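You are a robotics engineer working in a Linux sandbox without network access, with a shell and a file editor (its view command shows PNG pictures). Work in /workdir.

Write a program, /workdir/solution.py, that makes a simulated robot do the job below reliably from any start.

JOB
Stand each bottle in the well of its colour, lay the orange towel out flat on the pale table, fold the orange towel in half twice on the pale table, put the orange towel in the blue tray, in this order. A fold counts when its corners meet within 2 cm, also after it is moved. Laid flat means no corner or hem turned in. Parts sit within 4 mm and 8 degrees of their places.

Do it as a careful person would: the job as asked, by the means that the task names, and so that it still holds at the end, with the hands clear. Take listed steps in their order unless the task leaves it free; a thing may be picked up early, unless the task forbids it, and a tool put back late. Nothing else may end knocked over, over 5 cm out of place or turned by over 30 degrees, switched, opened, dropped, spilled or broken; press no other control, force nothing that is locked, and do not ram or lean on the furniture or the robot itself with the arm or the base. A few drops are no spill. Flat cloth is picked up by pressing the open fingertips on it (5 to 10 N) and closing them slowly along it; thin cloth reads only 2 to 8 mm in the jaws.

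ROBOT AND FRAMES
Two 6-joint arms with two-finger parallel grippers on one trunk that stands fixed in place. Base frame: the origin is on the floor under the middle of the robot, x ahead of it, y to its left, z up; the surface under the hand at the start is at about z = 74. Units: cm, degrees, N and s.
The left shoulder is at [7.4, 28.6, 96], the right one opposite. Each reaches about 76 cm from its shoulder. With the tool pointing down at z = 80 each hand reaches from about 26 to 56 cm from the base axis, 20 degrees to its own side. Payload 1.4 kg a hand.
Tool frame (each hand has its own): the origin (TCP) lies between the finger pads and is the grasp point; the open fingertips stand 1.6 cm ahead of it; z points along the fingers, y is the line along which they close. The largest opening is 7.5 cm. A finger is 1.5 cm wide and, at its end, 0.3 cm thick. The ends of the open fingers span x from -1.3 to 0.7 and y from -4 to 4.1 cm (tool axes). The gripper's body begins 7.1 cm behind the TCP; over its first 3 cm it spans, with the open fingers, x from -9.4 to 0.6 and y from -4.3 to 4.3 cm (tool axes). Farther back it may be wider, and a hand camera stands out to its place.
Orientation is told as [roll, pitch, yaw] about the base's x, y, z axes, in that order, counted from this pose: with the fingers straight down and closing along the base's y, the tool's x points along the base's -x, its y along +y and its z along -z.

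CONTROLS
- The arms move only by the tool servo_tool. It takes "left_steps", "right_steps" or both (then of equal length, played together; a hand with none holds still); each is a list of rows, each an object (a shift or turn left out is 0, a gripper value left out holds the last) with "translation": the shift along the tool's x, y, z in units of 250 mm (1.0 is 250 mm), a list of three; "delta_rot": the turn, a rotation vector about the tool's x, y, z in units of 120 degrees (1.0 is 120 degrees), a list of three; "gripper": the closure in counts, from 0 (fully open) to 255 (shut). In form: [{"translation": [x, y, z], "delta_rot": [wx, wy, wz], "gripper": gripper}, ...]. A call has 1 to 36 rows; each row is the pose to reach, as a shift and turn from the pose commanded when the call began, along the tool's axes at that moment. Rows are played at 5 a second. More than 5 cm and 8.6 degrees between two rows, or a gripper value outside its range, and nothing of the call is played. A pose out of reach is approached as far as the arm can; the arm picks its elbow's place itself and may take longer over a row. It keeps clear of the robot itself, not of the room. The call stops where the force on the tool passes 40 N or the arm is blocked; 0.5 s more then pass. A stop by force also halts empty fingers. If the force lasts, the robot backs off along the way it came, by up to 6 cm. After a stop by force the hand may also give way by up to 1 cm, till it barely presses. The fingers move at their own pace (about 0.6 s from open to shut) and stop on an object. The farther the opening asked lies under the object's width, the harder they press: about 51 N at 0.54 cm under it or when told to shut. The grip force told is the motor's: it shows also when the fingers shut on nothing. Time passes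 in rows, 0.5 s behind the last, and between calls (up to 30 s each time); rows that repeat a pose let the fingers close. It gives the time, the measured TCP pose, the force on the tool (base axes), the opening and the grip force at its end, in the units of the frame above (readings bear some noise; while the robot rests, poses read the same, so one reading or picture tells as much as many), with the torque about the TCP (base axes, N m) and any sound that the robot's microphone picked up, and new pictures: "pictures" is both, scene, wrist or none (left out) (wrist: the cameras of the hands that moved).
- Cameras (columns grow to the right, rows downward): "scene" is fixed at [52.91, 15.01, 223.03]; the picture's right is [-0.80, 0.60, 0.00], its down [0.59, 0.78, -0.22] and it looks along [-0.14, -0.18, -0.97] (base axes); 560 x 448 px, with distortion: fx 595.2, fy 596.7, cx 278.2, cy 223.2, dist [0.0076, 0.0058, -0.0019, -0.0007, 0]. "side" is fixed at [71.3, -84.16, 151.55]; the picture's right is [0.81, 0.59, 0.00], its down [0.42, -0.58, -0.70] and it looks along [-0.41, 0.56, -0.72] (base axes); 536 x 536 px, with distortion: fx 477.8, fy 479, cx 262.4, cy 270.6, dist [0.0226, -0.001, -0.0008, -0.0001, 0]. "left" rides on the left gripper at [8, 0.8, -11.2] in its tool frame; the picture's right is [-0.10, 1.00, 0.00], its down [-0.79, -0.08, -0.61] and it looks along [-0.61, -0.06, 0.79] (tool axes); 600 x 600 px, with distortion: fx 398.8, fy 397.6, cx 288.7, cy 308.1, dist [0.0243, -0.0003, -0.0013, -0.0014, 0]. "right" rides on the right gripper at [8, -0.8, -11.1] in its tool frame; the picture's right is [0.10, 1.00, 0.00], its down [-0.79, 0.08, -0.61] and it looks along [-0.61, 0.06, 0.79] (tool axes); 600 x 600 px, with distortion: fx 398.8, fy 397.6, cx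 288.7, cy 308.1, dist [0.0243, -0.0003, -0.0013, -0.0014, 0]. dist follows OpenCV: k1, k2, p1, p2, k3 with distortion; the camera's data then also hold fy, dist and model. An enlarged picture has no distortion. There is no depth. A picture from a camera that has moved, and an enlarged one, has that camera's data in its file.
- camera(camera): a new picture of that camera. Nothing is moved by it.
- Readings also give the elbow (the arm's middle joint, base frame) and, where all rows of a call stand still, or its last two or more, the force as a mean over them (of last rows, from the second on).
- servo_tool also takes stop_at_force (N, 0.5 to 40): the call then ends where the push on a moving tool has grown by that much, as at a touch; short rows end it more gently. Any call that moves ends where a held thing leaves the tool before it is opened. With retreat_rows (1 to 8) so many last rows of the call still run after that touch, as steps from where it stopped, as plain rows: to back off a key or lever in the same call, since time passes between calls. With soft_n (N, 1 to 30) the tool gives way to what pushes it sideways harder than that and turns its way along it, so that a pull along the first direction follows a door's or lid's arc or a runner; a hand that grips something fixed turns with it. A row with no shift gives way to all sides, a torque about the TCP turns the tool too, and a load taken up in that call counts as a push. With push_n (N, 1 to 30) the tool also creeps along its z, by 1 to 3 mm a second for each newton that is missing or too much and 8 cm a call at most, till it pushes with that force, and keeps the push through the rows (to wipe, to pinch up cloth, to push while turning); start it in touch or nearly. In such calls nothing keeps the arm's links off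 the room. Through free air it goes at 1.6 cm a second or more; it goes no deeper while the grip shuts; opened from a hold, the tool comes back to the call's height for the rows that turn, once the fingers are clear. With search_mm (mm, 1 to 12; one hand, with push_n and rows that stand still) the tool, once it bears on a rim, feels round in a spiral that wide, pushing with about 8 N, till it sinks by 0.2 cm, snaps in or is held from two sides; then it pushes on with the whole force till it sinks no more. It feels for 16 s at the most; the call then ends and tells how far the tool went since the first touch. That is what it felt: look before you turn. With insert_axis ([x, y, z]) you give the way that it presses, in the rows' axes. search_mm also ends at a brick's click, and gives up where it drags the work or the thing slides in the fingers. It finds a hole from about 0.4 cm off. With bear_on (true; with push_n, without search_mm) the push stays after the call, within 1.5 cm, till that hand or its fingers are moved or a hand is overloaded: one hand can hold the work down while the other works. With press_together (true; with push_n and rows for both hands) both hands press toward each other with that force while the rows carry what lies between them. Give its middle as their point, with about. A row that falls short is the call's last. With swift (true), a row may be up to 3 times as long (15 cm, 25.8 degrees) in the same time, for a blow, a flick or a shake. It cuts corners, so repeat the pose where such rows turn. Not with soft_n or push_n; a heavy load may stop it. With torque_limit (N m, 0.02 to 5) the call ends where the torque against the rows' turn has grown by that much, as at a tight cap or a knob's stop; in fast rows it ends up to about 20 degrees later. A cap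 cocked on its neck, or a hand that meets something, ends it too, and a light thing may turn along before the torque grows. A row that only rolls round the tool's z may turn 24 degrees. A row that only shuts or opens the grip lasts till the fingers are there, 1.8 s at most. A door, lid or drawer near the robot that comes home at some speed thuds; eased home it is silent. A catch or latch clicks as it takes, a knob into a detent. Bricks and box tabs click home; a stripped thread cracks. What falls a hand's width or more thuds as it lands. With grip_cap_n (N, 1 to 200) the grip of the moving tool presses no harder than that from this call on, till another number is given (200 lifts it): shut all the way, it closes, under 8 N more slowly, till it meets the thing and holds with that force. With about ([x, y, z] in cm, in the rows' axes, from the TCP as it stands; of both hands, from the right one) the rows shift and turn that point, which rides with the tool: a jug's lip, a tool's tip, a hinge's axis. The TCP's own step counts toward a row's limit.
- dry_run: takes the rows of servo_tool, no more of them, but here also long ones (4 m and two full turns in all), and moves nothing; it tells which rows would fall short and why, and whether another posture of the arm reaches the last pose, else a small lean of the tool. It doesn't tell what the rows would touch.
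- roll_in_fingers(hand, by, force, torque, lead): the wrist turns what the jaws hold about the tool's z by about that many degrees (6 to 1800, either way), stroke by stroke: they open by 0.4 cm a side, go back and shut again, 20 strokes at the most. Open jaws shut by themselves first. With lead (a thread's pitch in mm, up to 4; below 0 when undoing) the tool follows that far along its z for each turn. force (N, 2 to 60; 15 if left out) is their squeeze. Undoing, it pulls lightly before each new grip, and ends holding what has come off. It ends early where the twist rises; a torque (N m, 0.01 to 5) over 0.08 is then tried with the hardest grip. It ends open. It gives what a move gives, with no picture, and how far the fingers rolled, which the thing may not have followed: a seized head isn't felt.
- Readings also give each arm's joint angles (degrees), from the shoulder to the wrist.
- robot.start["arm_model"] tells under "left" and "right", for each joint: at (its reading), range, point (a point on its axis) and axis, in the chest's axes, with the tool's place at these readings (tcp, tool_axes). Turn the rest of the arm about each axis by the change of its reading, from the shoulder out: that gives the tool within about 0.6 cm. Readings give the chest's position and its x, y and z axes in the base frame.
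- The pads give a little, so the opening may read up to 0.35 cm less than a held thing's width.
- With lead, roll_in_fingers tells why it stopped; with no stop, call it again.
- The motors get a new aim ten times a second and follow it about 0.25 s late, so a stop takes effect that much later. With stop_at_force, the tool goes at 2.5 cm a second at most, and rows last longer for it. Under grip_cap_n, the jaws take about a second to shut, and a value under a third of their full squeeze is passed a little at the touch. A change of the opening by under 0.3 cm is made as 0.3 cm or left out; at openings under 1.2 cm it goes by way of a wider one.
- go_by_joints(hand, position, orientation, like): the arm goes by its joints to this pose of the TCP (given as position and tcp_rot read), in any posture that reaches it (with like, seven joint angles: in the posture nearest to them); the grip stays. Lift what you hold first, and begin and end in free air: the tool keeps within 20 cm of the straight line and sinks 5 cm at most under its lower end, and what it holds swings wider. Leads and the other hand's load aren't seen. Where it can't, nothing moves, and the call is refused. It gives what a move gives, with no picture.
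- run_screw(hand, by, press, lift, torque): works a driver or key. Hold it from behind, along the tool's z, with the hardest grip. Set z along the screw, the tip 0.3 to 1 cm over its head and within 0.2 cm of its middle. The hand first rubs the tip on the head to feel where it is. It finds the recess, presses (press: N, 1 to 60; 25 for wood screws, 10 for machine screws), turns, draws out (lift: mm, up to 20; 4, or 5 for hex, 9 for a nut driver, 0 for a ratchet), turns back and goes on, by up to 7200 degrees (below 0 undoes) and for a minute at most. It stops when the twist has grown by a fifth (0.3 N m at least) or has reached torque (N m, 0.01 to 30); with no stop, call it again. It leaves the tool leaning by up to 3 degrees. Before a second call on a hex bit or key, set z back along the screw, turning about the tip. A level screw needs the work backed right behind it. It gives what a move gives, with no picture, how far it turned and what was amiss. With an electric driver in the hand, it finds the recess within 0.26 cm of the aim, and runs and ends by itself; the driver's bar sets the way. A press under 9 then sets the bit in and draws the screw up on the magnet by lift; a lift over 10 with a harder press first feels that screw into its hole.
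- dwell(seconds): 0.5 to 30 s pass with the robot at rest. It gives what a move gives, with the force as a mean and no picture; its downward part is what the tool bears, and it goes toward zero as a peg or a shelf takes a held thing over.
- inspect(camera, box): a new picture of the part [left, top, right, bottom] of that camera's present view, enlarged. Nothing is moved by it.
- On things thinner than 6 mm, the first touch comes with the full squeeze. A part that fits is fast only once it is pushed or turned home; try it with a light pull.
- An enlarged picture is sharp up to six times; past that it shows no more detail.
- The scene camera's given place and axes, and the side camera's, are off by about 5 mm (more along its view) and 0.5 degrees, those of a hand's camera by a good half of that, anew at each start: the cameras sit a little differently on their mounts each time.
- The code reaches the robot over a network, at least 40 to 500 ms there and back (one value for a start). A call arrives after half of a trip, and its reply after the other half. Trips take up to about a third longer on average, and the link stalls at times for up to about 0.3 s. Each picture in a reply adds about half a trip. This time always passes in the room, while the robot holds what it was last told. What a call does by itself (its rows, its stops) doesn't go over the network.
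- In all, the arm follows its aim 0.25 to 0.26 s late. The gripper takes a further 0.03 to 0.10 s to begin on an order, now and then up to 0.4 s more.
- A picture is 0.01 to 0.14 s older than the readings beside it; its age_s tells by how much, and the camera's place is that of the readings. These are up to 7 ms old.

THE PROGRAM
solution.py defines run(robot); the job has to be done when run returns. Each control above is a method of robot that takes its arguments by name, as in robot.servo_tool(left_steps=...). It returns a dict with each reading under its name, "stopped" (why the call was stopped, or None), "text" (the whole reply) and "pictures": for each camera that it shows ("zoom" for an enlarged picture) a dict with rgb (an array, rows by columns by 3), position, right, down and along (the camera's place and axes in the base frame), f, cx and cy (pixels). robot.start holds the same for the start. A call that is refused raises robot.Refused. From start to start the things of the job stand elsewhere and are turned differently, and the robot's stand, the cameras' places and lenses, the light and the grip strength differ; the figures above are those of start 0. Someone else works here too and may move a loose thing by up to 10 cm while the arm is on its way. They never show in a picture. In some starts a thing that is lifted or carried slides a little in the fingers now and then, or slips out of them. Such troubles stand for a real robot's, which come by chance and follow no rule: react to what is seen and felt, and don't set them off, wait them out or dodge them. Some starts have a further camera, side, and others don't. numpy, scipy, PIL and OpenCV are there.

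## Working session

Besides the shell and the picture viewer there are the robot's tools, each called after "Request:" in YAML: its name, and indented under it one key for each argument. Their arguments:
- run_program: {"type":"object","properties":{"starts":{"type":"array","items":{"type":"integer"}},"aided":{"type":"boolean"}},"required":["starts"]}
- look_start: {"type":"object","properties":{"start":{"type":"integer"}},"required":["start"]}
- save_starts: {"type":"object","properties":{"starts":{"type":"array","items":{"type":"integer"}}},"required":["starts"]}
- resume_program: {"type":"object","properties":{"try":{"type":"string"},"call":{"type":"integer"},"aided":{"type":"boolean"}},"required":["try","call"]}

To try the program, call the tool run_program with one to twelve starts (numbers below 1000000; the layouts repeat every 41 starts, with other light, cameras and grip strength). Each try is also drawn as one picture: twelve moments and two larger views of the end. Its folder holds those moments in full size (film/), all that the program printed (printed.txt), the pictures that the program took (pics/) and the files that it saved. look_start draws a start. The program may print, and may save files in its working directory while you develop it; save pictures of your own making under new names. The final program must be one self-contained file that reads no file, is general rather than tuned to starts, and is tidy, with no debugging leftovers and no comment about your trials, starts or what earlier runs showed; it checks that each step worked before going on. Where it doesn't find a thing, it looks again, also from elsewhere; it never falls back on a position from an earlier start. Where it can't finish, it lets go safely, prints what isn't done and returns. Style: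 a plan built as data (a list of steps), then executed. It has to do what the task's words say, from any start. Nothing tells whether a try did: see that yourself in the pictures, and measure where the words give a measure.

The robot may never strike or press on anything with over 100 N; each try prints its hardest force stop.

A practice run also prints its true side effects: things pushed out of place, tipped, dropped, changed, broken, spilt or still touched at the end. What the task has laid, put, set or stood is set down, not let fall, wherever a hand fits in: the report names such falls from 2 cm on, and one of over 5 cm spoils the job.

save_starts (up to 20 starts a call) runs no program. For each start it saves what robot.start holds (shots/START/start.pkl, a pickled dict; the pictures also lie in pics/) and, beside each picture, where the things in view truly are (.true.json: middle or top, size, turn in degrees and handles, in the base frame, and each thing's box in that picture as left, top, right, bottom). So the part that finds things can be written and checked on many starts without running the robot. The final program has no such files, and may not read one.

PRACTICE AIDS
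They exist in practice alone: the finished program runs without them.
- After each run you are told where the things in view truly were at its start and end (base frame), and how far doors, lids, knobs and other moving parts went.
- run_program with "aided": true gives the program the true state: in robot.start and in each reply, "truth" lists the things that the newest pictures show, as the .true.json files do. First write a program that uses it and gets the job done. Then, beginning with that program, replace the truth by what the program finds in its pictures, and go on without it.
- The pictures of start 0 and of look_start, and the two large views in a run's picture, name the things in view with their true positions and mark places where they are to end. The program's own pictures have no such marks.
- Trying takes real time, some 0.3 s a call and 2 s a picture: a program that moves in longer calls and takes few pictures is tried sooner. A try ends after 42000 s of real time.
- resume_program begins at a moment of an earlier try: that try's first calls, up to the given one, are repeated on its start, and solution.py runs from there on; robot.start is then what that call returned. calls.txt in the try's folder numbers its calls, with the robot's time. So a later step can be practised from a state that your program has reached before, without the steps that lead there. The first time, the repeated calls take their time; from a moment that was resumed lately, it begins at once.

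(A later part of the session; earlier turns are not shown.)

View /workdir/viz/a.jpg

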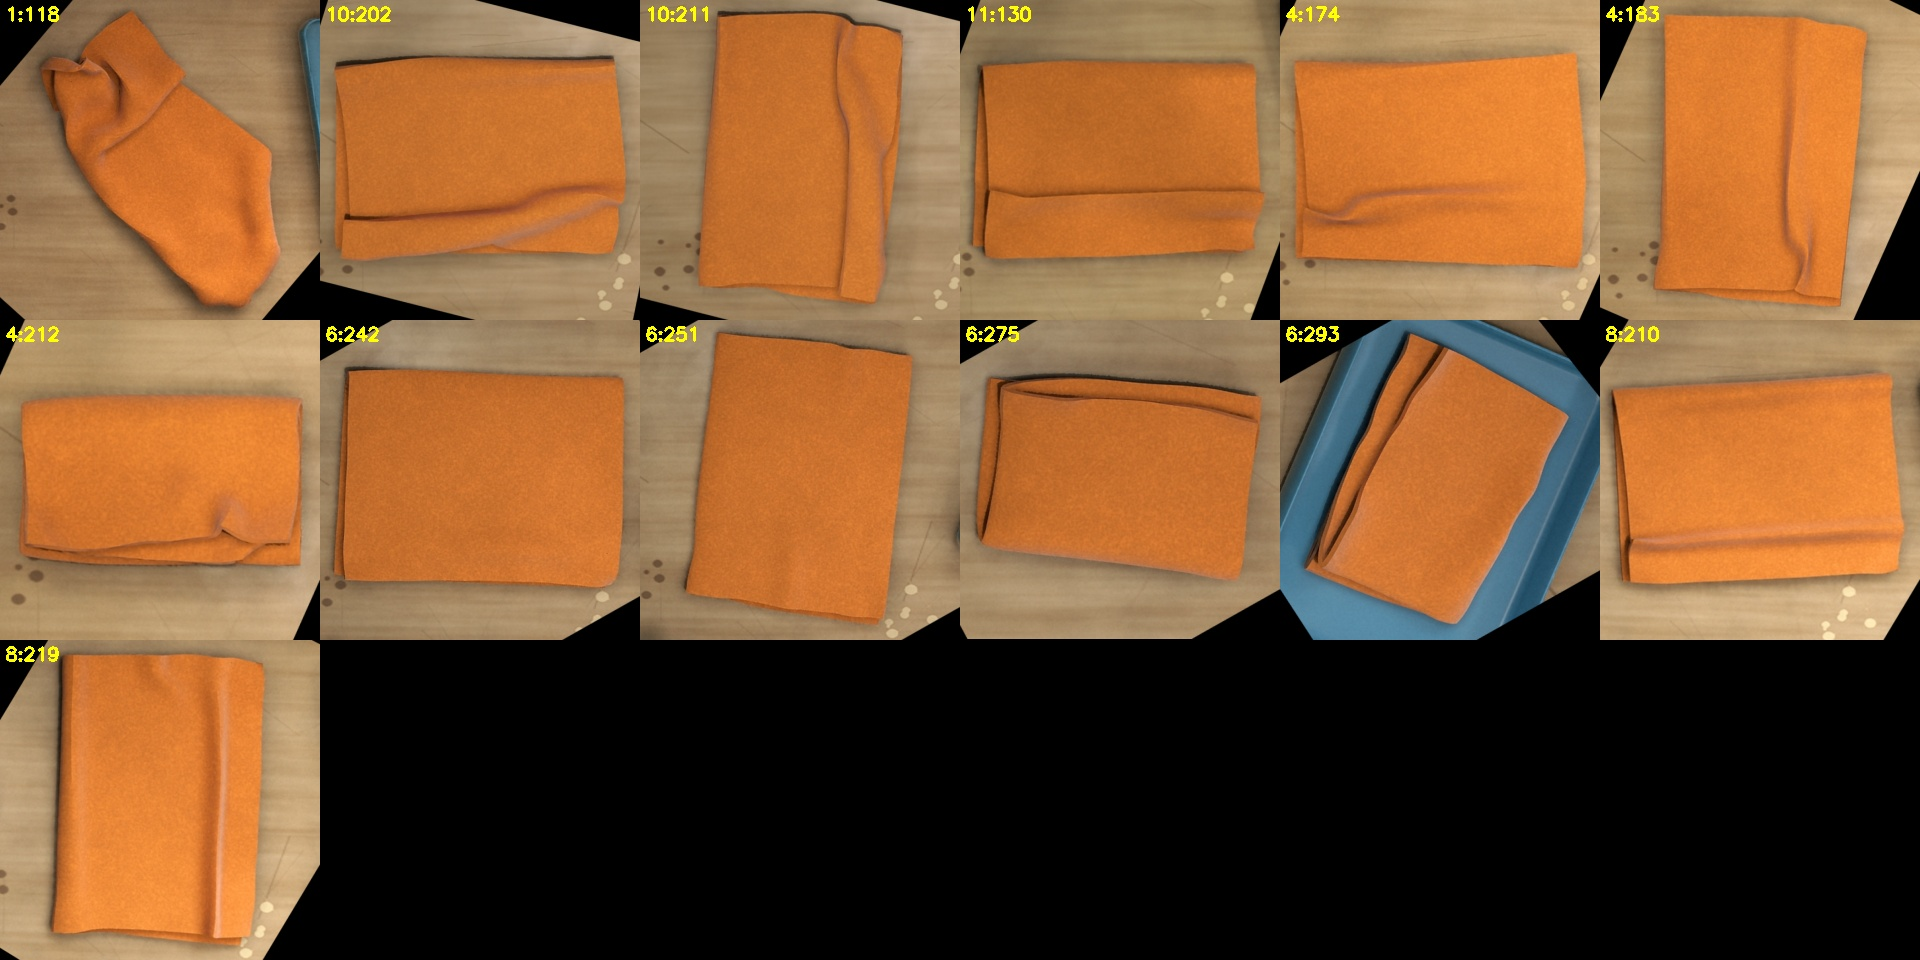

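```bash
cd /workdir && wc -l src/*.py && cat src/p8_towel.py
```

```text
    63 src/dbg.py
    22 src/e1.py
    22 src/e2.py
    26 src/e3.py
    74 src/lib0.py
   105 src/old_p6.py
   513 src/p1_base.py
   184 src/p2_reach.py
   149 src/p3_calibrate.py
   289 src/p4_see.py
   323 src/p5_bottles.py
   102 src/p6_towel_see.py
   170 src/p7_cloth.py
   516 src/p8_towel.py
    75 src/p9_job.py
    13 src/res.py
    57 src/t1.py
    14 src/t10.py
    11 src/t11.py
    23 src/t12.py
    29 src/t13.py
     5 src/t14.py
     9 src/t15.py
    19 src/t16.py
     7 src/t17.py
     5 src/t18.py
     5 src/t19.py
    27 src/t2.py
    30 src/t20.py
    26 src/t21.py
    42 src/t22.py
    40 src/t23.py
    38 src/t24.py
    21 src/t25.py
    19 src/t26.py
    19 src/t27.py
    22 src/t28.py
    40 src/t3.py
    42 src/t4.py
    40 src/t5.py
    35 src/t6.py
    37 src/t7.py
    19 src/t8.py
    15 src/t9.py
     6 src/tb.py
    29 src/tcommon.py
    30 src/tfold.py
    11 src/tt.py
  3418 total
# ---------------------------------------------------------------- laying the towel flat

WORK_AREA = Grid((17, -62), (70, 16), 4)
HIGH_REACH = 73.8

# How corners are pinched: how far from the near edge, and how far the jaws are turned and tilted.
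# Two layers are taken nearly square to the edge, or the outer one would go slack between the hands.
Grip = namedtuple("Grip", "layers depth splay tilt")
SINGLE, DOUBLE = Grip(1, 3.5, SPLAY, 1.5), Grip(2, 4.6, 12.0, 7.0)


def survey_tray(rig, room):
    for _ in range(3):
        view = rig.look(TABLE.corners())
        with contextlib.suppress(Trouble):
            room.tray = find_tray(view, behind_arms(rig, view.table_points()))
            break
    return view


def survey_towel(rig, room, height=LAYER):
    """With the arms out of the way, find the tray and the towel's outline."""
    raise_hands(rig, room.obstacles())
    clear_view(rig, WORK_AREA.points(), room.obstacles())
    hidden = partial(behind_arms, rig)
    rough = find_towel(survey_tray(rig, room), hidden).points[::8]
    room.towel = find_towel(rig.look(np.vstack([rough + way for way in circle(3, count=8)])),
                            hidden, height)
    dbg_towel(room)  #dbg


def plan_lane(obstacles):
    """The room beside the flat towel where it fits best, and the frame of its near edge there."""
    x, y, facing = combinations((23, 25, 27), np.arange(-24, 3, 0.5), range(-16, 17, 4))
    x += abs(facing) / 5
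    hems = at_height(combinations(np.linspace(-3, 48, 35), TOWEL_WIDTH * np.r_[-0.5, 0.5]).T, 0)
    points = at_height(np.c_[x, y], BOARD_Z)[:, None] + hems @ turn_by(-facing[:, None] * UP)
    gap = np.min([box_distance(box, at_height(points, box.pose.p[2])).min(1) for box in obstacles], 0)
    best = np.argmin(np.maximum(6 - gap, 0) ** 2 + 99 * (gap < -0.4) + ((x - 23) / 2) ** 2
                     + ((y + 5) / 8) ** 2 + (facing / 8) ** 2)
    return gap[best], frame([x[best], y[best], TABLE_Z], facing[best])


def push_tray(rig, room, by):
    """Push the tray's outer wall: from within to move it aside, and from without to bring it back."""
    before, obstacles = room.tray.p, room.obstacles(but=["tray"])
    wall = -TRAY_SIZE[1] / 2 + 0.2 + 0.9 * np.sign(by)
    tips = placed(room.tray, [[0, wall + 2 * np.sign(by), 2], [0, wall - by, 2]])
    yaw, lean = combinations(bearing(room.tray.R[:, 1]) - np.r_[0, 180], range(-24, 25, 8))[..., None]
    ways = tip_pose(tips, attitude(yaw + [0, 0], lean))
    cost = (lean[:, 0] / 10) ** 2 + awkwardness(rig, "right", ways, obstacles, 7.0).max(1)
    cost += awkwardness(rig, "right", aloft(chosen(ways, np.s_[:, 0])), obstacles, 7.0)
    dbg("push tray", by, cost.min(), yaw[cost.argmin()], lean[cost.argmin()])  #dbg
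    if np.isinf(cost.min()):
        raise Trouble("the tray's wall is out of reach")
    start, end = (chosen(ways, (cost.argmin(), k)) for k in (0, 1))
    hover(rig, {"right": start}, room.obstacles(), 7.0)
    rig.go("right", start, stop_at_force=12)
    room.tray_shift += by
    rig.move({"right": [end, shifted(end, unit(start.p - end.p))]}, speed=5)
    rig.move({"right": [shifted(rig.arms["right"].aim, 4 * UP)]})
    survey_towel(rig, room)
    dbg("tray moved", (before - room.tray.p) @ room.tray.R)  #dbg
    room.tray_shift += np.clip((before - room.tray.p) @ room.tray.R[:, 1] / by - 1, -1, 0.3) * by


def spare_room(room, by=0.0):
    """The room beside the flat towel if the tray is moved aside by so much."""
    tray = slab(shifted(room.tray, -by * room.tray.R[:, 1]), TRAY_SIZE, 0.5)
    return plan_lane(room.obstacles(but=["tray"]) + [tray])[0]


def make_room(rig, room):
    """Move the tray aside as far as the towel needs, over bare table only."""
    need = next((by for by in (3, 4.5, 6, 7.5, 9) if spare_room(room, by) > 4.3), 10)
    beyond = TRAY_SIZE[1] / 2 + np.arange(3.0, need + 2)
    rows = placed(room.tray, at_height(combinations(-beyond, range(-17, 18))[::-1].T, 0))
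    clear_view(rig, rows, room.obstacles())
    view = rig.look(rows)
    taken = (sample(wooden(view), view.pixel(rows)) < 0.5) & view.shows(rows, 2) & ~behind_arms(rig, rows)
    blocked = beyond[taken.reshape(len(beyond), -1).mean(1) > 0.15] - TRAY_SIZE[1] / 2
    dbg("make room", need, taken.reshape(len(beyond), -1).mean(1))  #dbg
    by = np.min(blocked - 1.5, initial=need)
    if by < 1:
        raise Trouble("there is no bare table beside the tray")
    push_tray(rig, room, by)


def confirm_towel(rig, room, hand, point):
    """Make sure, by the camera of a hovering hand, that the towel still lies as it did at this point."""
    view, loop = rig.hand_view(hand), room.towel.points
    inward = unit(np.cross(UP, np.roll(loop, -8, 0) - np.roll(loop, 8, 0)))
    near = norm((loop - point)[:, :2]) < 9
    bare = wooden(view) & (tint(view)[..., 0] < 0.24)
    cloth = coloured(view, "orange") & (view.rgb[..., 0] > 110)
    for depth, wrong in ((2.5, bare), (-2.5, cloth)):
        probes = np.array([at_height(loop + depth * inward, z)[near] for z in (TABLE_Z, point[2])])
        seen = view.shows(probes).all(0)
        dbg("confirm", hand, depth, seen.sum(), np.sum(sample(wrong, view.pixel(probes)).min(0) > 0.5))  #dbg
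        if np.sum(sample(wrong, view.pixel(probes)).min(0) > 0.5) > 0.3 * seen.sum() + 3:
            raise Trouble("the towel is not where it was")


def take_edge(rig, room, corners, grip, goal, splay):
    """Pinch up the corners of the towel's near edge, to lay them down at the frame goal.

    Gives the hands' yaws to the edge, and where each holds the cloth, counted from its corner.
    """
    line, height = edge_between(*corners), grip.layers * LAYER
    corners, pinches, then = dict(zip(HANDS, corners)), {}, {}
    for hand, side in HANDS.items():
        anchor = corners[hand] + line.R @ [grip.depth, -2.7 * side, height]
        pinches[hand] = Pinch(anchor, bearing(line.R[:, 0]) - side * grip.splay, 5.8, grip.tilt)
        end = Pose(placed(goal, local(line, anchor) + 3 * UP),
                   goal.R @ turn("z", side * (splay + grip.splay)))
        then[hand] = joined(end, inverted(Pose(anchor, line.R)))
    cost, poses = plan_pinches(rig, pinches, room.obstacles(), 6, then)
    dbg("take edge", cost, {h: (yaw_of(p.R).round(), p.R[:, 2]) for h, p in poses.items()})  #dbg
    if np.isinf(cost):
        raise Trouble("the towel's corners are out of reach")
    hover(rig, poses, room.obstacles(), 5.8)
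    for hand in HANDS:
        confirm_towel(rig, room, hand, corners[hand] + (height + 0.8) * UP)
    pinned = pinch_cloth(rig, pinches, poses)
    dbg_hold(rig)  #dbg
    return ({hand: yaw_to_cloth(pinches[hand], poses[hand]) for hand in HANDS},
            {hand: (pinned[hand] - corners[hand]) @ line.R for hand in HANDS})


def open_edge(outline):
    """The left and right end of a short edge that lies open toward the robot, if there is one."""
    if area_within(outline.points) < 0.6 * TOWEL_LENGTH * TOWEL_WIDTH:
        return None
    for left, right in itertools.permutations(find_corners(outline), 2):
        facing = bearing(left.point - right.point) - 90
        if (abs(norm(left.point - right.point) - TOWEL_WIDTH + 0.8) < 1.8 and abs(facing) < 45
                and all(corner.flaw < 6 and abs(wrapped(bearing(corner.inward) - facing + 45 * side)) < 20
                        for corner, side in ((left, 1), (right, -1)))):
            return left.point, right.point
    return None


def tip_pinches(outline, tip, depth):
    """Pinches at a tip of the towel, and beside it in case it lies against something."""
    for steps in (0, 10, -10, 20, -20):
        loop = np.roll(outline.points, -norm(outline.points - tip).argmin() - steps, 0)
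        inward = unit(np.cross(UP, loop[10] - loop[-10]))
        yield Pinch(loop[0] + depth * inward + 1.4 * UP, bearing(inward), 6.2, 8.0 if depth < 6.2 else 3.0)


def take_tip(rig, room, lane, hand, tips, depth=4.3):
    """Pinch up the first of these tips that a hand can reach; gives its yaw to the cloth."""
    later = Pose(placed(lane, [15, 12 * HANDS[hand], 10]), lane.R @ turn("z", -18 * HANDS[hand]))
    for tip in tips:
        for pinch in tip_pinches(room.towel, tip, depth + 0.5 * (room.misses % 3)):
            then = {hand: joined(later, inverted(frame(pinch.anchor, pinch.inward)))}
            cost, poses = plan_pinches(rig, {hand: pinch}, room.obstacles(), 12, then)
            dbg("tip", hand, pinch.anchor, round(pinch.inward), cost)  #dbg
            if np.isfinite(cost):
                hover(rig, poses, room.obstacles(), pinch.opening)
                room.misses += 1
                pinch_cloth(rig, {hand: pinch}, poses)
                room.misses -= 1
                return {hand: yaw_to_cloth(pinch, poses[hand])}
    raise Trouble(f"no tip of the towel is in reach of the {hand} hand")


def add_hand(rig, room, lane, hand, spot, within):
    """While the other hand holds the towel, let this one pinch up the tip that lies near a spot."""
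    for attempt in range(3):
        rig.set_jaws([hand], 5.0)
        raise_hands(rig, room.obstacles(), [hand])
        clear_view(rig, spot + circle(12), room.obstacles(), [hand])
        room.towel = find_towel(rig.look_around(spot + 12 * lane.R[:, 0], 26), partial(behind_arms, rig))
        dbg_side(rig)  #dbg
        corners = sorted(find_corners(room.towel),
                         key=lambda corner: norm(corner.point - spot) + np.sqrt(min(corner.flaw, 25)))
        tips = [corner.point for corner in corners[:2] if norm(corner.point - spot) < within]
        try:
            return take_tip(rig, room, lane, hand, tips)
        except Trouble:
            dbg("added hand:", sys.exc_info()[1])  #dbg
            check_hold(rig, [opposite(hand)])
    raise Trouble(f"the {hand} hand got no hold of a corner")


def stretch(rig, room, yaws, line, height, splay):
    """Lift the towel over a line and draw it taut between the hands; gives the span for that."""
    over, slack = partial(station, yaws, line, 0), max(0.85 * hand_span(rig), 19)
    carry(rig, [over(rise, slack, splay, 60) for rise in (24, height)], room.obstacles())
    carry(rig, [over(height, 52, splay, 60)], room.obstacles(), stop_at_force=7)
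    dbg("span", slack, hand_span(rig))  #dbg
    dbg_side(rig, 32)  #dbg
    return hand_span(rig) - 0.7


def take_diagonal(rig, room, lane):
    """Hang the towel from one tip, and take what hangs lowest with the other hand.

    The first pinch has both fingertips on the cloth, so that it takes the top layer alone.
    """
    obstacles, rim = room.obstacles(), room.towel.points[::30]
    corners = sorted(find_corners(room.towel),
                     key=lambda corner: corner.point[0] / 6 + np.sqrt(min(corner.flaw, 16)))
    make_way(rig, "left", obstacles)
    yaws = take_tip(rig, room, lane, "right",
                    [corner.point for corner in corners] + list(rim[rim[:, 0].argsort()]), 7.2)
    over = partial(station, yaws, lane)
    carry(rig, [over(2, 54, -12, 0, 60)], obstacles, speed=16, rest=4)
    carry(rig, [over(16, 44, 2, 0, 60)], obstacles, speed=8)
    carry(rig, [over(38, 18, 26, 0, 60)], obstacles, speed=16)
    return {**yaws, **add_hand(rig, room, lane, "left", placed(lane, [4, 5, 0]), 22)}


def take_short_edge(rig, room, lane):
    """Held by its diagonal, the towel lets two corners hang: lay these down and take the left one."""
    yaws, aslant = take_diagonal(rig, room, lane), Pose(placed(lane, [26, 13, 0]), lane.R @ turn("z", 15))
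    span = stretch(rig, room, yaws, Pose(placed(aslant, [-18, -23, 0]), aslant.R), 36, -45)
    over = partial(station, yaws, Pose(placed(aslant, [0, -span / 2, 0]), aslant.R))
    carry(rig, [over(ahead, height, span, -45, 60) for ahead, height in ((-22, 29), (-10, 21), (0, 10))],
          room.obstacles(), speed=9)
    spot = placed(aslant, [-19, -13.5, 0])
    return {**yaws, **add_hand(rig, room, lane, "right", spot, 14)}


def lay_away(rig, obstacles, over, span, length, path):
    """Set the free end of so long a hanging cloth down near the robot, and go on by a path.

    The end has to touch down slowly and at a flat angle, or its hem gets tucked under.
    """
    carry(rig, [over(1.5, length + 0.7, span, 0, 60)], obstacles, speed=12, rest=4)
    dbg_side(rig)  #dbg
    for speed, places in ((6, [(3, length - 0.3), (18, length - 7.3)]), (15, path)):
        carry(rig, [over(*place, span, 0, 60) for place in places], obstacles, speed=speed)


def shake_out(rig, room, lane, yaws, span):
    """Lay the hanging towel away from the robot, so that its free end lies open."""
    lay_away(rig, room.obstacles(), partial(station, yaws, lane), span, TOWEL_LENGTH,
             [(26, 28), (33, 17), (37, 5)])
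    let_go(rig, dict.fromkeys(yaws, -lane.R[:, 0]), room.obstacles())


def hand_span(rig):
    return norm(rig.arms["left"].tip - rig.arms["right"].tip)


def taut_span(width, holds, grip):
    return width + holds["left"][1] - holds["right"][1] + 0.3 + 0.03 * grip.splay


def lift_edge(rig, room, lane, corners, grip, length):
    """Lift so long a cloth by the corners of its near edge; gives the hands' yaws, holds and span."""
    yaws, holds = take_edge(rig, room, corners, grip, lane, -grip.splay)
    width = TOWEL_WIDTH if grip.layers == 1 else norm(corners[0] - corners[1])
    over, span = partial(station, yaws, edge_between(*corners)), taut_span(width, holds, grip)
    carry(rig, [over(4, 9, span, -grip.splay, 30), over(8, 0.62 * length, span, -grip.splay / 2, 45)],
          room.obstacles(), speed=16)
    return yaws, holds, span


def glance(rig, near, height):
    """The outline of what lies beyond the frame near, while the hands hold the towel."""
    view = rig.look(placed(near, rectangle(46, TOWEL_WIDTH + 10) + [29, 0, 0]))
    return find_towel(view, partial(behind_arms, rig), height)


def draw_out(rig, room, lane, yaws, span):
    """Set the hanging towel's free end down far away, and draw the rest back to the robot."""
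    over, obstacles = partial(station, yaws), room.obstacles()
    reach = next(ahead for ahead in np.arange(52, 0, -0.5) if all(
        norm((placed(lane, [ahead, side * span / 2, 0]) - shoulder(hand))[:2]) < HIGH_REACH
        for hand, side in HANDS.items()))
    carry(rig, [over(lane, 26, 47, span, 0, 60), over(lane, reach, 45.5, span, 0, 60)],
          obstacles, speed=16, rest=4)
    dbg_side(rig)  #dbg
    carry(rig, [over(lane, reach - back, height, span, 0, 60)
                for back, height in ((0, 43.3), (3, 41.3), (7, 38.5))], obstacles, speed=6)
    dbg_side(rig)  #dbg
    carry(rig, [over(lane, reach - 19, 27, span, -10, 45), over(lane, reach - 30, 16, span, -20, 30)],
          obstacles, speed=12)
    far = find_far_edge(glance(rig, lane, LAYER), lane, TOWEL_WIDTH)
    ahead, aside, _ = local(lane, far.p)
    end = shifted(lane, lane.R @ [np.clip(ahead - 42.8, 0.5, 7), np.clip(aside, -1.5, 1.5), 0])
    dbg("far edge", ahead, aside, bearing(far.R[:, 0]) - bearing(lane.R[:, 0]), reach)  #dbg
    carry(rig, [over(end, 6, 7, span, -SPLAY, 20), over(end, 0, 1.6, span, -SPLAY, 15)],
          obstacles + [PLATE_BERTH._replace(rounding=3.8)], speed=10)
    dbg_hold(rig)  #dbg
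    let_go(rig, {hand: -lane.R @ heading(-side * SPLAY) for hand, side in HANDS.items()},
           obstacles, (0.7, 1.8))


def flatten_towel(rig, room):
    """Hanging free opens one end of the towel, so it is laid out one way and then the other."""
    lane, edge = plan_lane(room.obstacles())[1], open_edge(room.towel)
    lay_out, room.shaken = draw_out if edge and room.shaken else shake_out, False
    if edge:
        yaws, _, span = lift_edge(rig, room, lane, edge, SINGLE, TOWEL_LENGTH)
    else:
        yaws = take_short_edge(rig, room, lane)
        span = min(stretch(rig, room, yaws, Pose(placed(lane, [12, 0, 0]), lane.R), 42, -15), TOWEL_WIDTH)
    lay_out(rig, room, lane, yaws, span)
    room.shaken = lay_out is shake_out
    survey_towel(rig, room)


def lies_flat(room):
    sharp = [corner for corner in find_corners(room.towel) if corner.flaw < 8]
    return len(sharp) == 4 and has_size(room, WHOLE_WIDTH, WHOLE_LENGTH, 1.2)


# ---------------------------------------------------------------- folding and putting away

WHOLE_LENGTH, WHOLE_WIDTH = (43.5, 46.2), (27.8, 31.6)
HALF_LENGTH, HALF_WIDTH = (20.2, 23.8), (12.5, 16.5)

# The hands rise from the near edge and fall to 2 cm short of their goal, through places (ahead,
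# height, share of the splay). There the crease should lie at depths from the far edge. The goal is
# the mirror image of the hold, less short at the left and right end, and aside to the left.
Fold = namedtuple("Fold", "grip rise fall depths short aside gain")
# Lifting the whole towel's edge high draws its far end into reach. Its upper half is laid a little
# to the left, since the second fold will need less cloth for the inner layer than for the outer.
FIRST_FOLD = Fold(SINGLE, [(5, 6, -1), (6, 27, -0.4), (12, 17, 0)],
                  [(-7, 14.5, 0.3), (-2.7, 10, 0.7), (0, 3.3, 1)], (23.15, 22.85), (1.7, 1.0), 1.0, 1.8)
SECOND_FOLD = Fold(DOUBLE, [(6, 6, -1), (10, 8.5, -0.4)],
                   [(-8, 10.5, 0), (-3, 8.5, 0.6), (0, 4.5, 1)], (15.5, 15.5), (0.3, 0.0), 0.0, 0.0)


def plan_slide(rig, obstacles, now, goal, spot):
    """The cost and the hands' ways for sliding the towel by a spot and by the one opposite it."""
    twist = wrapped(bearing(goal.R[:, 0]) - bearing(now.R[:, 0]))
    yaw, lean, later = combinations(range(-180, 180, 15), *[range(-30, 31, 15)] * 2)[..., None]
    shares = np.linspace(0, 1, 7)
    frames = Pose(now.p + np.minimum(2 * shares[:, None], 1) * (goal.p - now.p),
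                  turn("z", shares * twist) @ now.R)
    R = attitude(yaw + shares * twist, lean + shares * (later - lean))
    ways = {hand: tip_pose(frames.p + frames.R @ at_height(side * np.array(spot), 2 * LAYER), R)
            for hand, side in HANDS.items()}
    return best_pair(ways, {
        hand: (np.hypot(lean, later)[:, 0] / 30) ** 2
        + awkwardness(rig, hand, way, obstacles, 6.0).max(1)
        + awkwardness(rig, hand, aloft(chosen(way, np.s_[:, 0])), obstacles, 6.0)
        for hand, way in ways.items()})


def turn_towel(rig, room):
    """Press open fingers on the halved towel and slide it round, so that its hems lie to the right."""
    obstacles, sheet = room.obstacles(), fit_sheet(room.towel)
    lane = plan_lane(obstacles)[1]
    facing = bearing(sheet.pose.R[:, 0]) - 90 * (sheet.sides[0] < sheet.sides[1])
    for twist, ahead, spot in itertools.product((92, 80), (18.5, 15.5), [(7.5, 10.5), (4, 10.5)]):
        goal = Pose(placed(lane, [ahead, 0, 0]), lane.R @ turn("z", twist))
        cost, ways = plan_slide(rig, obstacles, frame(sheet.pose.p, facing), goal, spot)
        dbg("slide", spot, twist, cost, {h: (yaw_of(w.R)[[0, -1]], w.R[[0, -1], 2, 0]) for h, w in ways.items()})  #dbg
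        if np.isfinite(cost):
            break
    else:
        raise Trouble("the halved towel cannot be turned where it lies")
    hover(rig, {hand: chosen(way, 0) for hand, way in ways.items()}, obstacles, 6.0)
    rig.travel({hand: [chosen(way, 0)] for hand, way in ways.items()}, speed=8, loaded=True)
    rig.travel({hand: [chosen(way, k) for k in (0, 0, 0, *range(len(way.p)))]
                for hand, way in ways.items()}, speed=5, push_n=2)
    rig.move({hand: [shifted(arm.aim, 2.5 * UP)] for hand, arm in rig.arms.items()})
    survey_towel(rig, room, 2 * LAYER)


def lay_double(rig, room, grip, length, paths, depth, aside):
    """Lift the towel by its near edge, lay half of it away from the robot, and the rest back over that."""
    sheet, obstacles, thick = fit_sheet(room.towel), room.obstacles(), grip.layers * LAYER
    lane, width = plan_lane(obstacles)[1], sheet.sides[2] + 0.3
    yaws, holds, span = lift_edge(rig, room, lane, sheet.corners[:2], grip, length)
    over = partial(station, yaws)
    lay_away(rig, obstacles, partial(over, lane), span, length, paths[0])
    back = Pose(placed(lane, [48, 0, 0]), lane.R @ turn("z", 180))
    hem = find_far_edge(glance(rig, back, thick), back, width)
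    dbg("hem", hem.p, bearing(-hem.R[:, 0]), local(lane, hem.p), holds)  #dbg
    dbg_side(rig)  #dbg
    ends = placed(hem, [[-2.9, -aside - side * width / 2, 0] for side in HANDS.values()])
    carry(rig, [over(edge_between(*ends), ahead, height, span, -share * grip.splay, 25)
                for ahead, height, share in paths[1]], obstacles, speed=10)
    # The crease rolls on by half of the way that the hands go.
    behind = find_crease(glance(rig, back, 2 * thick), hem, width, (depth, depth))[::-1]
    ends += np.clip(0 * behind, -2, 3)[:, None] * hem.R[:, 0]
    carry(rig, [over(edge_between(*ends), 0, 1 + 2 * thick, span, -grip.splay, 15)], obstacles, speed=5)
    dbg_hold(rig, True)  #dbg
    let_go(rig, {hand: hem.R @ heading(-side * grip.splay) for hand, side in HANDS.items()},
           obstacles, (0.7, 1.8))
    survey_towel(rig, room, 2 * thick)


Z1 = dict(grip=SINGLE, length=TOWEL_LENGTH, depth=23.1, aside=-0.8,
          paths=([(26, 28), (33, 19.5)], [(18, 18, 0), (9, 15.5, 0.3), (4.3, 10, 0.7), (2, 3.5, 1)]))
Z2 = dict(grip=Grip(2, 4.2, SPLAY, 7.0), length=TOWEL_WIDTH, depth=15.6, aside=0.0,
          paths=([(24, 13)], [(11, 11.5, 0.3), (5, 8.5, 0.7), (2, 4.5, 1)]))


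def fold_towel(rig, room, fold):
    """Lay the near edge on the far one."""
    sheet, obstacles, grip = fit_sheet(room.towel), room.obstacles(), fold.grip
    near, width = edge_between(*sheet.corners[:2]), max(sheet.sides[0], sheet.sides[2] - 0.5)
    yaws, holds = take_edge(rig, room, sheet.corners[:2], grip,
                            Pose(placed(near, [22, 0, 0]), near.R), grip.splay)
    over, span, thick = partial(station, yaws), taut_span(width, holds, grip), grip.layers * LAYER

    def ending(short):
        return edge_between(*(
            placed(far, holds[hand] * [-1, 1, 0] + [-by, fold.aside + side * width / 2, 0])
            for (hand, side), by in zip(HANDS.items(), short)))

    def arc(line, path):
        return [over(line, ahead, height, span, share * grip.splay, 25) for ahead, height, share in path]

    carry(rig, arc(near, fold.rise), obstacles, speed=12)
    far = find_far_edge(glance(rig, near, thick), near, sheet.sides[2] + 0.3)
    dbg("far edge", local(near, far.p), bearing(far.R[:, 0]) - bearing(near.R[:, 0]), holds)  #dbg
    dbg_side(rig)  #dbg
    carry(rig, arc(ending(np.add(fold.short, 2)), fold.fall), obstacles, speed=10)
    # The crease rolls on by half of the way that the hands go.
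    behind = find_crease(glance(rig, near, 2 * thick), far, width, fold.depths)
    end = ending(fold.short - np.clip(fold.gain * behind, -2, 3))
    carry(rig, [over(end, 0, 0.8 + 2 * thick, min(span, hand_span(rig)), grip.splay, 25)],
          obstacles, speed=5)
    dbg_hold(rig)  #dbg
    let_go(rig, {hand: far.R @ heading(side * grip.splay) for hand, side in HANDS.items()},
           obstacles, (2.2, 3.3))
    room.packet_facing = 0.0
    survey_towel(rig, room, 2 * thick)


def has_size(room, across, ahead, ragged=2.4):
    """Whether the towel is a neat rectangle whose sides are within these bounds."""
    sheet = fit_sheet(room.towel)
    least, most = np.transpose(2 * [across, ahead])
    return sheet.ragged < ragged and np.all((least < sheet.sides) & (sheet.sides < most))


def is_turned(room):
    return has_size(room, HALF_LENGTH, WHOLE_WIDTH)


def is_halved(room):
    return has_size(room, WHOLE_WIDTH, HALF_LENGTH) or is_turned(room)


def is_quartered(room):
    return has_size(room, HALF_LENGTH, HALF_WIDTH) or has_size(room, HALF_WIDTH, HALF_LENGTH)


def is_stowed(room):
    inside = np.all(abs(local(room.tray, room.towel.points))[:, :2] < TRAY_SIZE[:2] / 2)
    return inside and is_quartered(room)


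def tray_walls(tray):
    length, width, height = TRAY_SIZE
    return [slab(shifted(tray, tray.R @ [x * length / 2, y * width / 2, 0]),
                 np.array([abs(y) * length, abs(x) * width, height]) + 0.2)
            for x, y in ((1, 0), (-1, 0), (0, 1), (0, -1))]


def take_spine(rig, room, spine):
    """Nip the folded towel's second crease like a book's spine; gives the hand's yaw to it.

    A deeper bite would take in more of the upper half than of the lower, and drag it askew.
    """
    hand, obstacles, widths = "right", room.obstacles(), np.r_[np.arange(6.5, 1.2, -0.5), 0]
    pinch = Pinch(placed(spine, [2.0, -0.5, 5.8]), bearing(spine.R[:, 0]), widths[0], 56.0)
    later = Pose(spine.p + [0, -15, 5], turn("yz", [pinch.tilt, 60]))
    cost, poses = plan_pinches(rig, {hand: pinch}, obstacles, 4, {hand: joined(later, inverted(spine))})
    dbg("spine", cost, yaw_of(poses[hand].R), poses[hand].R[:, 2])  #dbg
    if np.isinf(cost):
        raise Trouble("the folded towel is out of reach")
    hover(rig, poses, obstacles, pinch.opening)
    confirm_towel(rig, room, hand, spine.p + 3.5 * UP)
    descend(rig, hand, poses[hand], 0.2)
    aim = rig.arms[hand].aim
    rig.move({hand: [closed_to(pinch, aim, max(width, 1)) for width in widths]}, opening=widths)
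    check_hold(rig, [hand])
    dbg_hold(rig)  #dbg
    return yaw_to_cloth(pinch, aim)


def put_in_tray(rig, room):
    """Tow the folded towel over the tray's rim by its spine: hanging free would fan out its corners."""
    corners = fit_sheet(room.towel).corners
    spine = max((edge_between(corners[k - 1], corners[k]) for k in range(4)),
                key=lambda edge: edge.R[:, 0] @ heading(room.packet_facing))
    yaw = take_spine(rig, room, spine)
    middle = Pose(placed(spine, [7.3, 0, 0]), spine.R)

    def towed(line, ahead, height, tilt):
        R = line.R @ attitude(yaw, 0, -np.sign(yaw) * tilt)
        return {"right": Pose(placed(line, [ahead - 5.8, -0.5, height]), R)}, 12

    for _ in range(3):
        tray = room.tray
        goal = frame(tray.p, 90 + 0.65 * bearing(tray.R[:, 0]))
        way, twist = placed(goal, [25, 0, 0]) - middle.p, turn_vector(goal.R @ middle.R.T)
        # The towel is pulled as early in its turn as can be, and pushed as late.
        frames = [Pose(middle.p + np.minimum(share * way, share ** 2 * way),
                       turn_by(share * twist) @ middle.R) for share in np.linspace(0, 1, 5)]
        room.packet_facing, middle = 60, frames[-1]
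        carry(rig, [towed(line, 0, 2.6, 20) for line in frames], room.obstacles(), speed=5)
        survey_tray(rig, room)
        if norm(room.tray.p - tray.p) < 2:
            break
    obstacles, room.packet_facing = room.obstacles(but=["tray"]) + tray_walls(room.tray), 90
    carry(rig, [towed(goal, *place) for place in ((21.3, 9, 10), (15, 9.5, 6), (9, 8.5, 6))],
          obstacles, speed=7)
    dbg_side(rig, 18)  #dbg
    carry(rig, [towed(goal, *place) for place in ((3.5, 6.5, 6), (0, 2.6, 10))], obstacles, speed=7)
    dbg_side(rig, 18)  #dbg
    rig.set_jaws(["right"], [1.5, 2.5, 3.5, 4.5])
    survey_towel(rig, room, 4 * LAYER)
```

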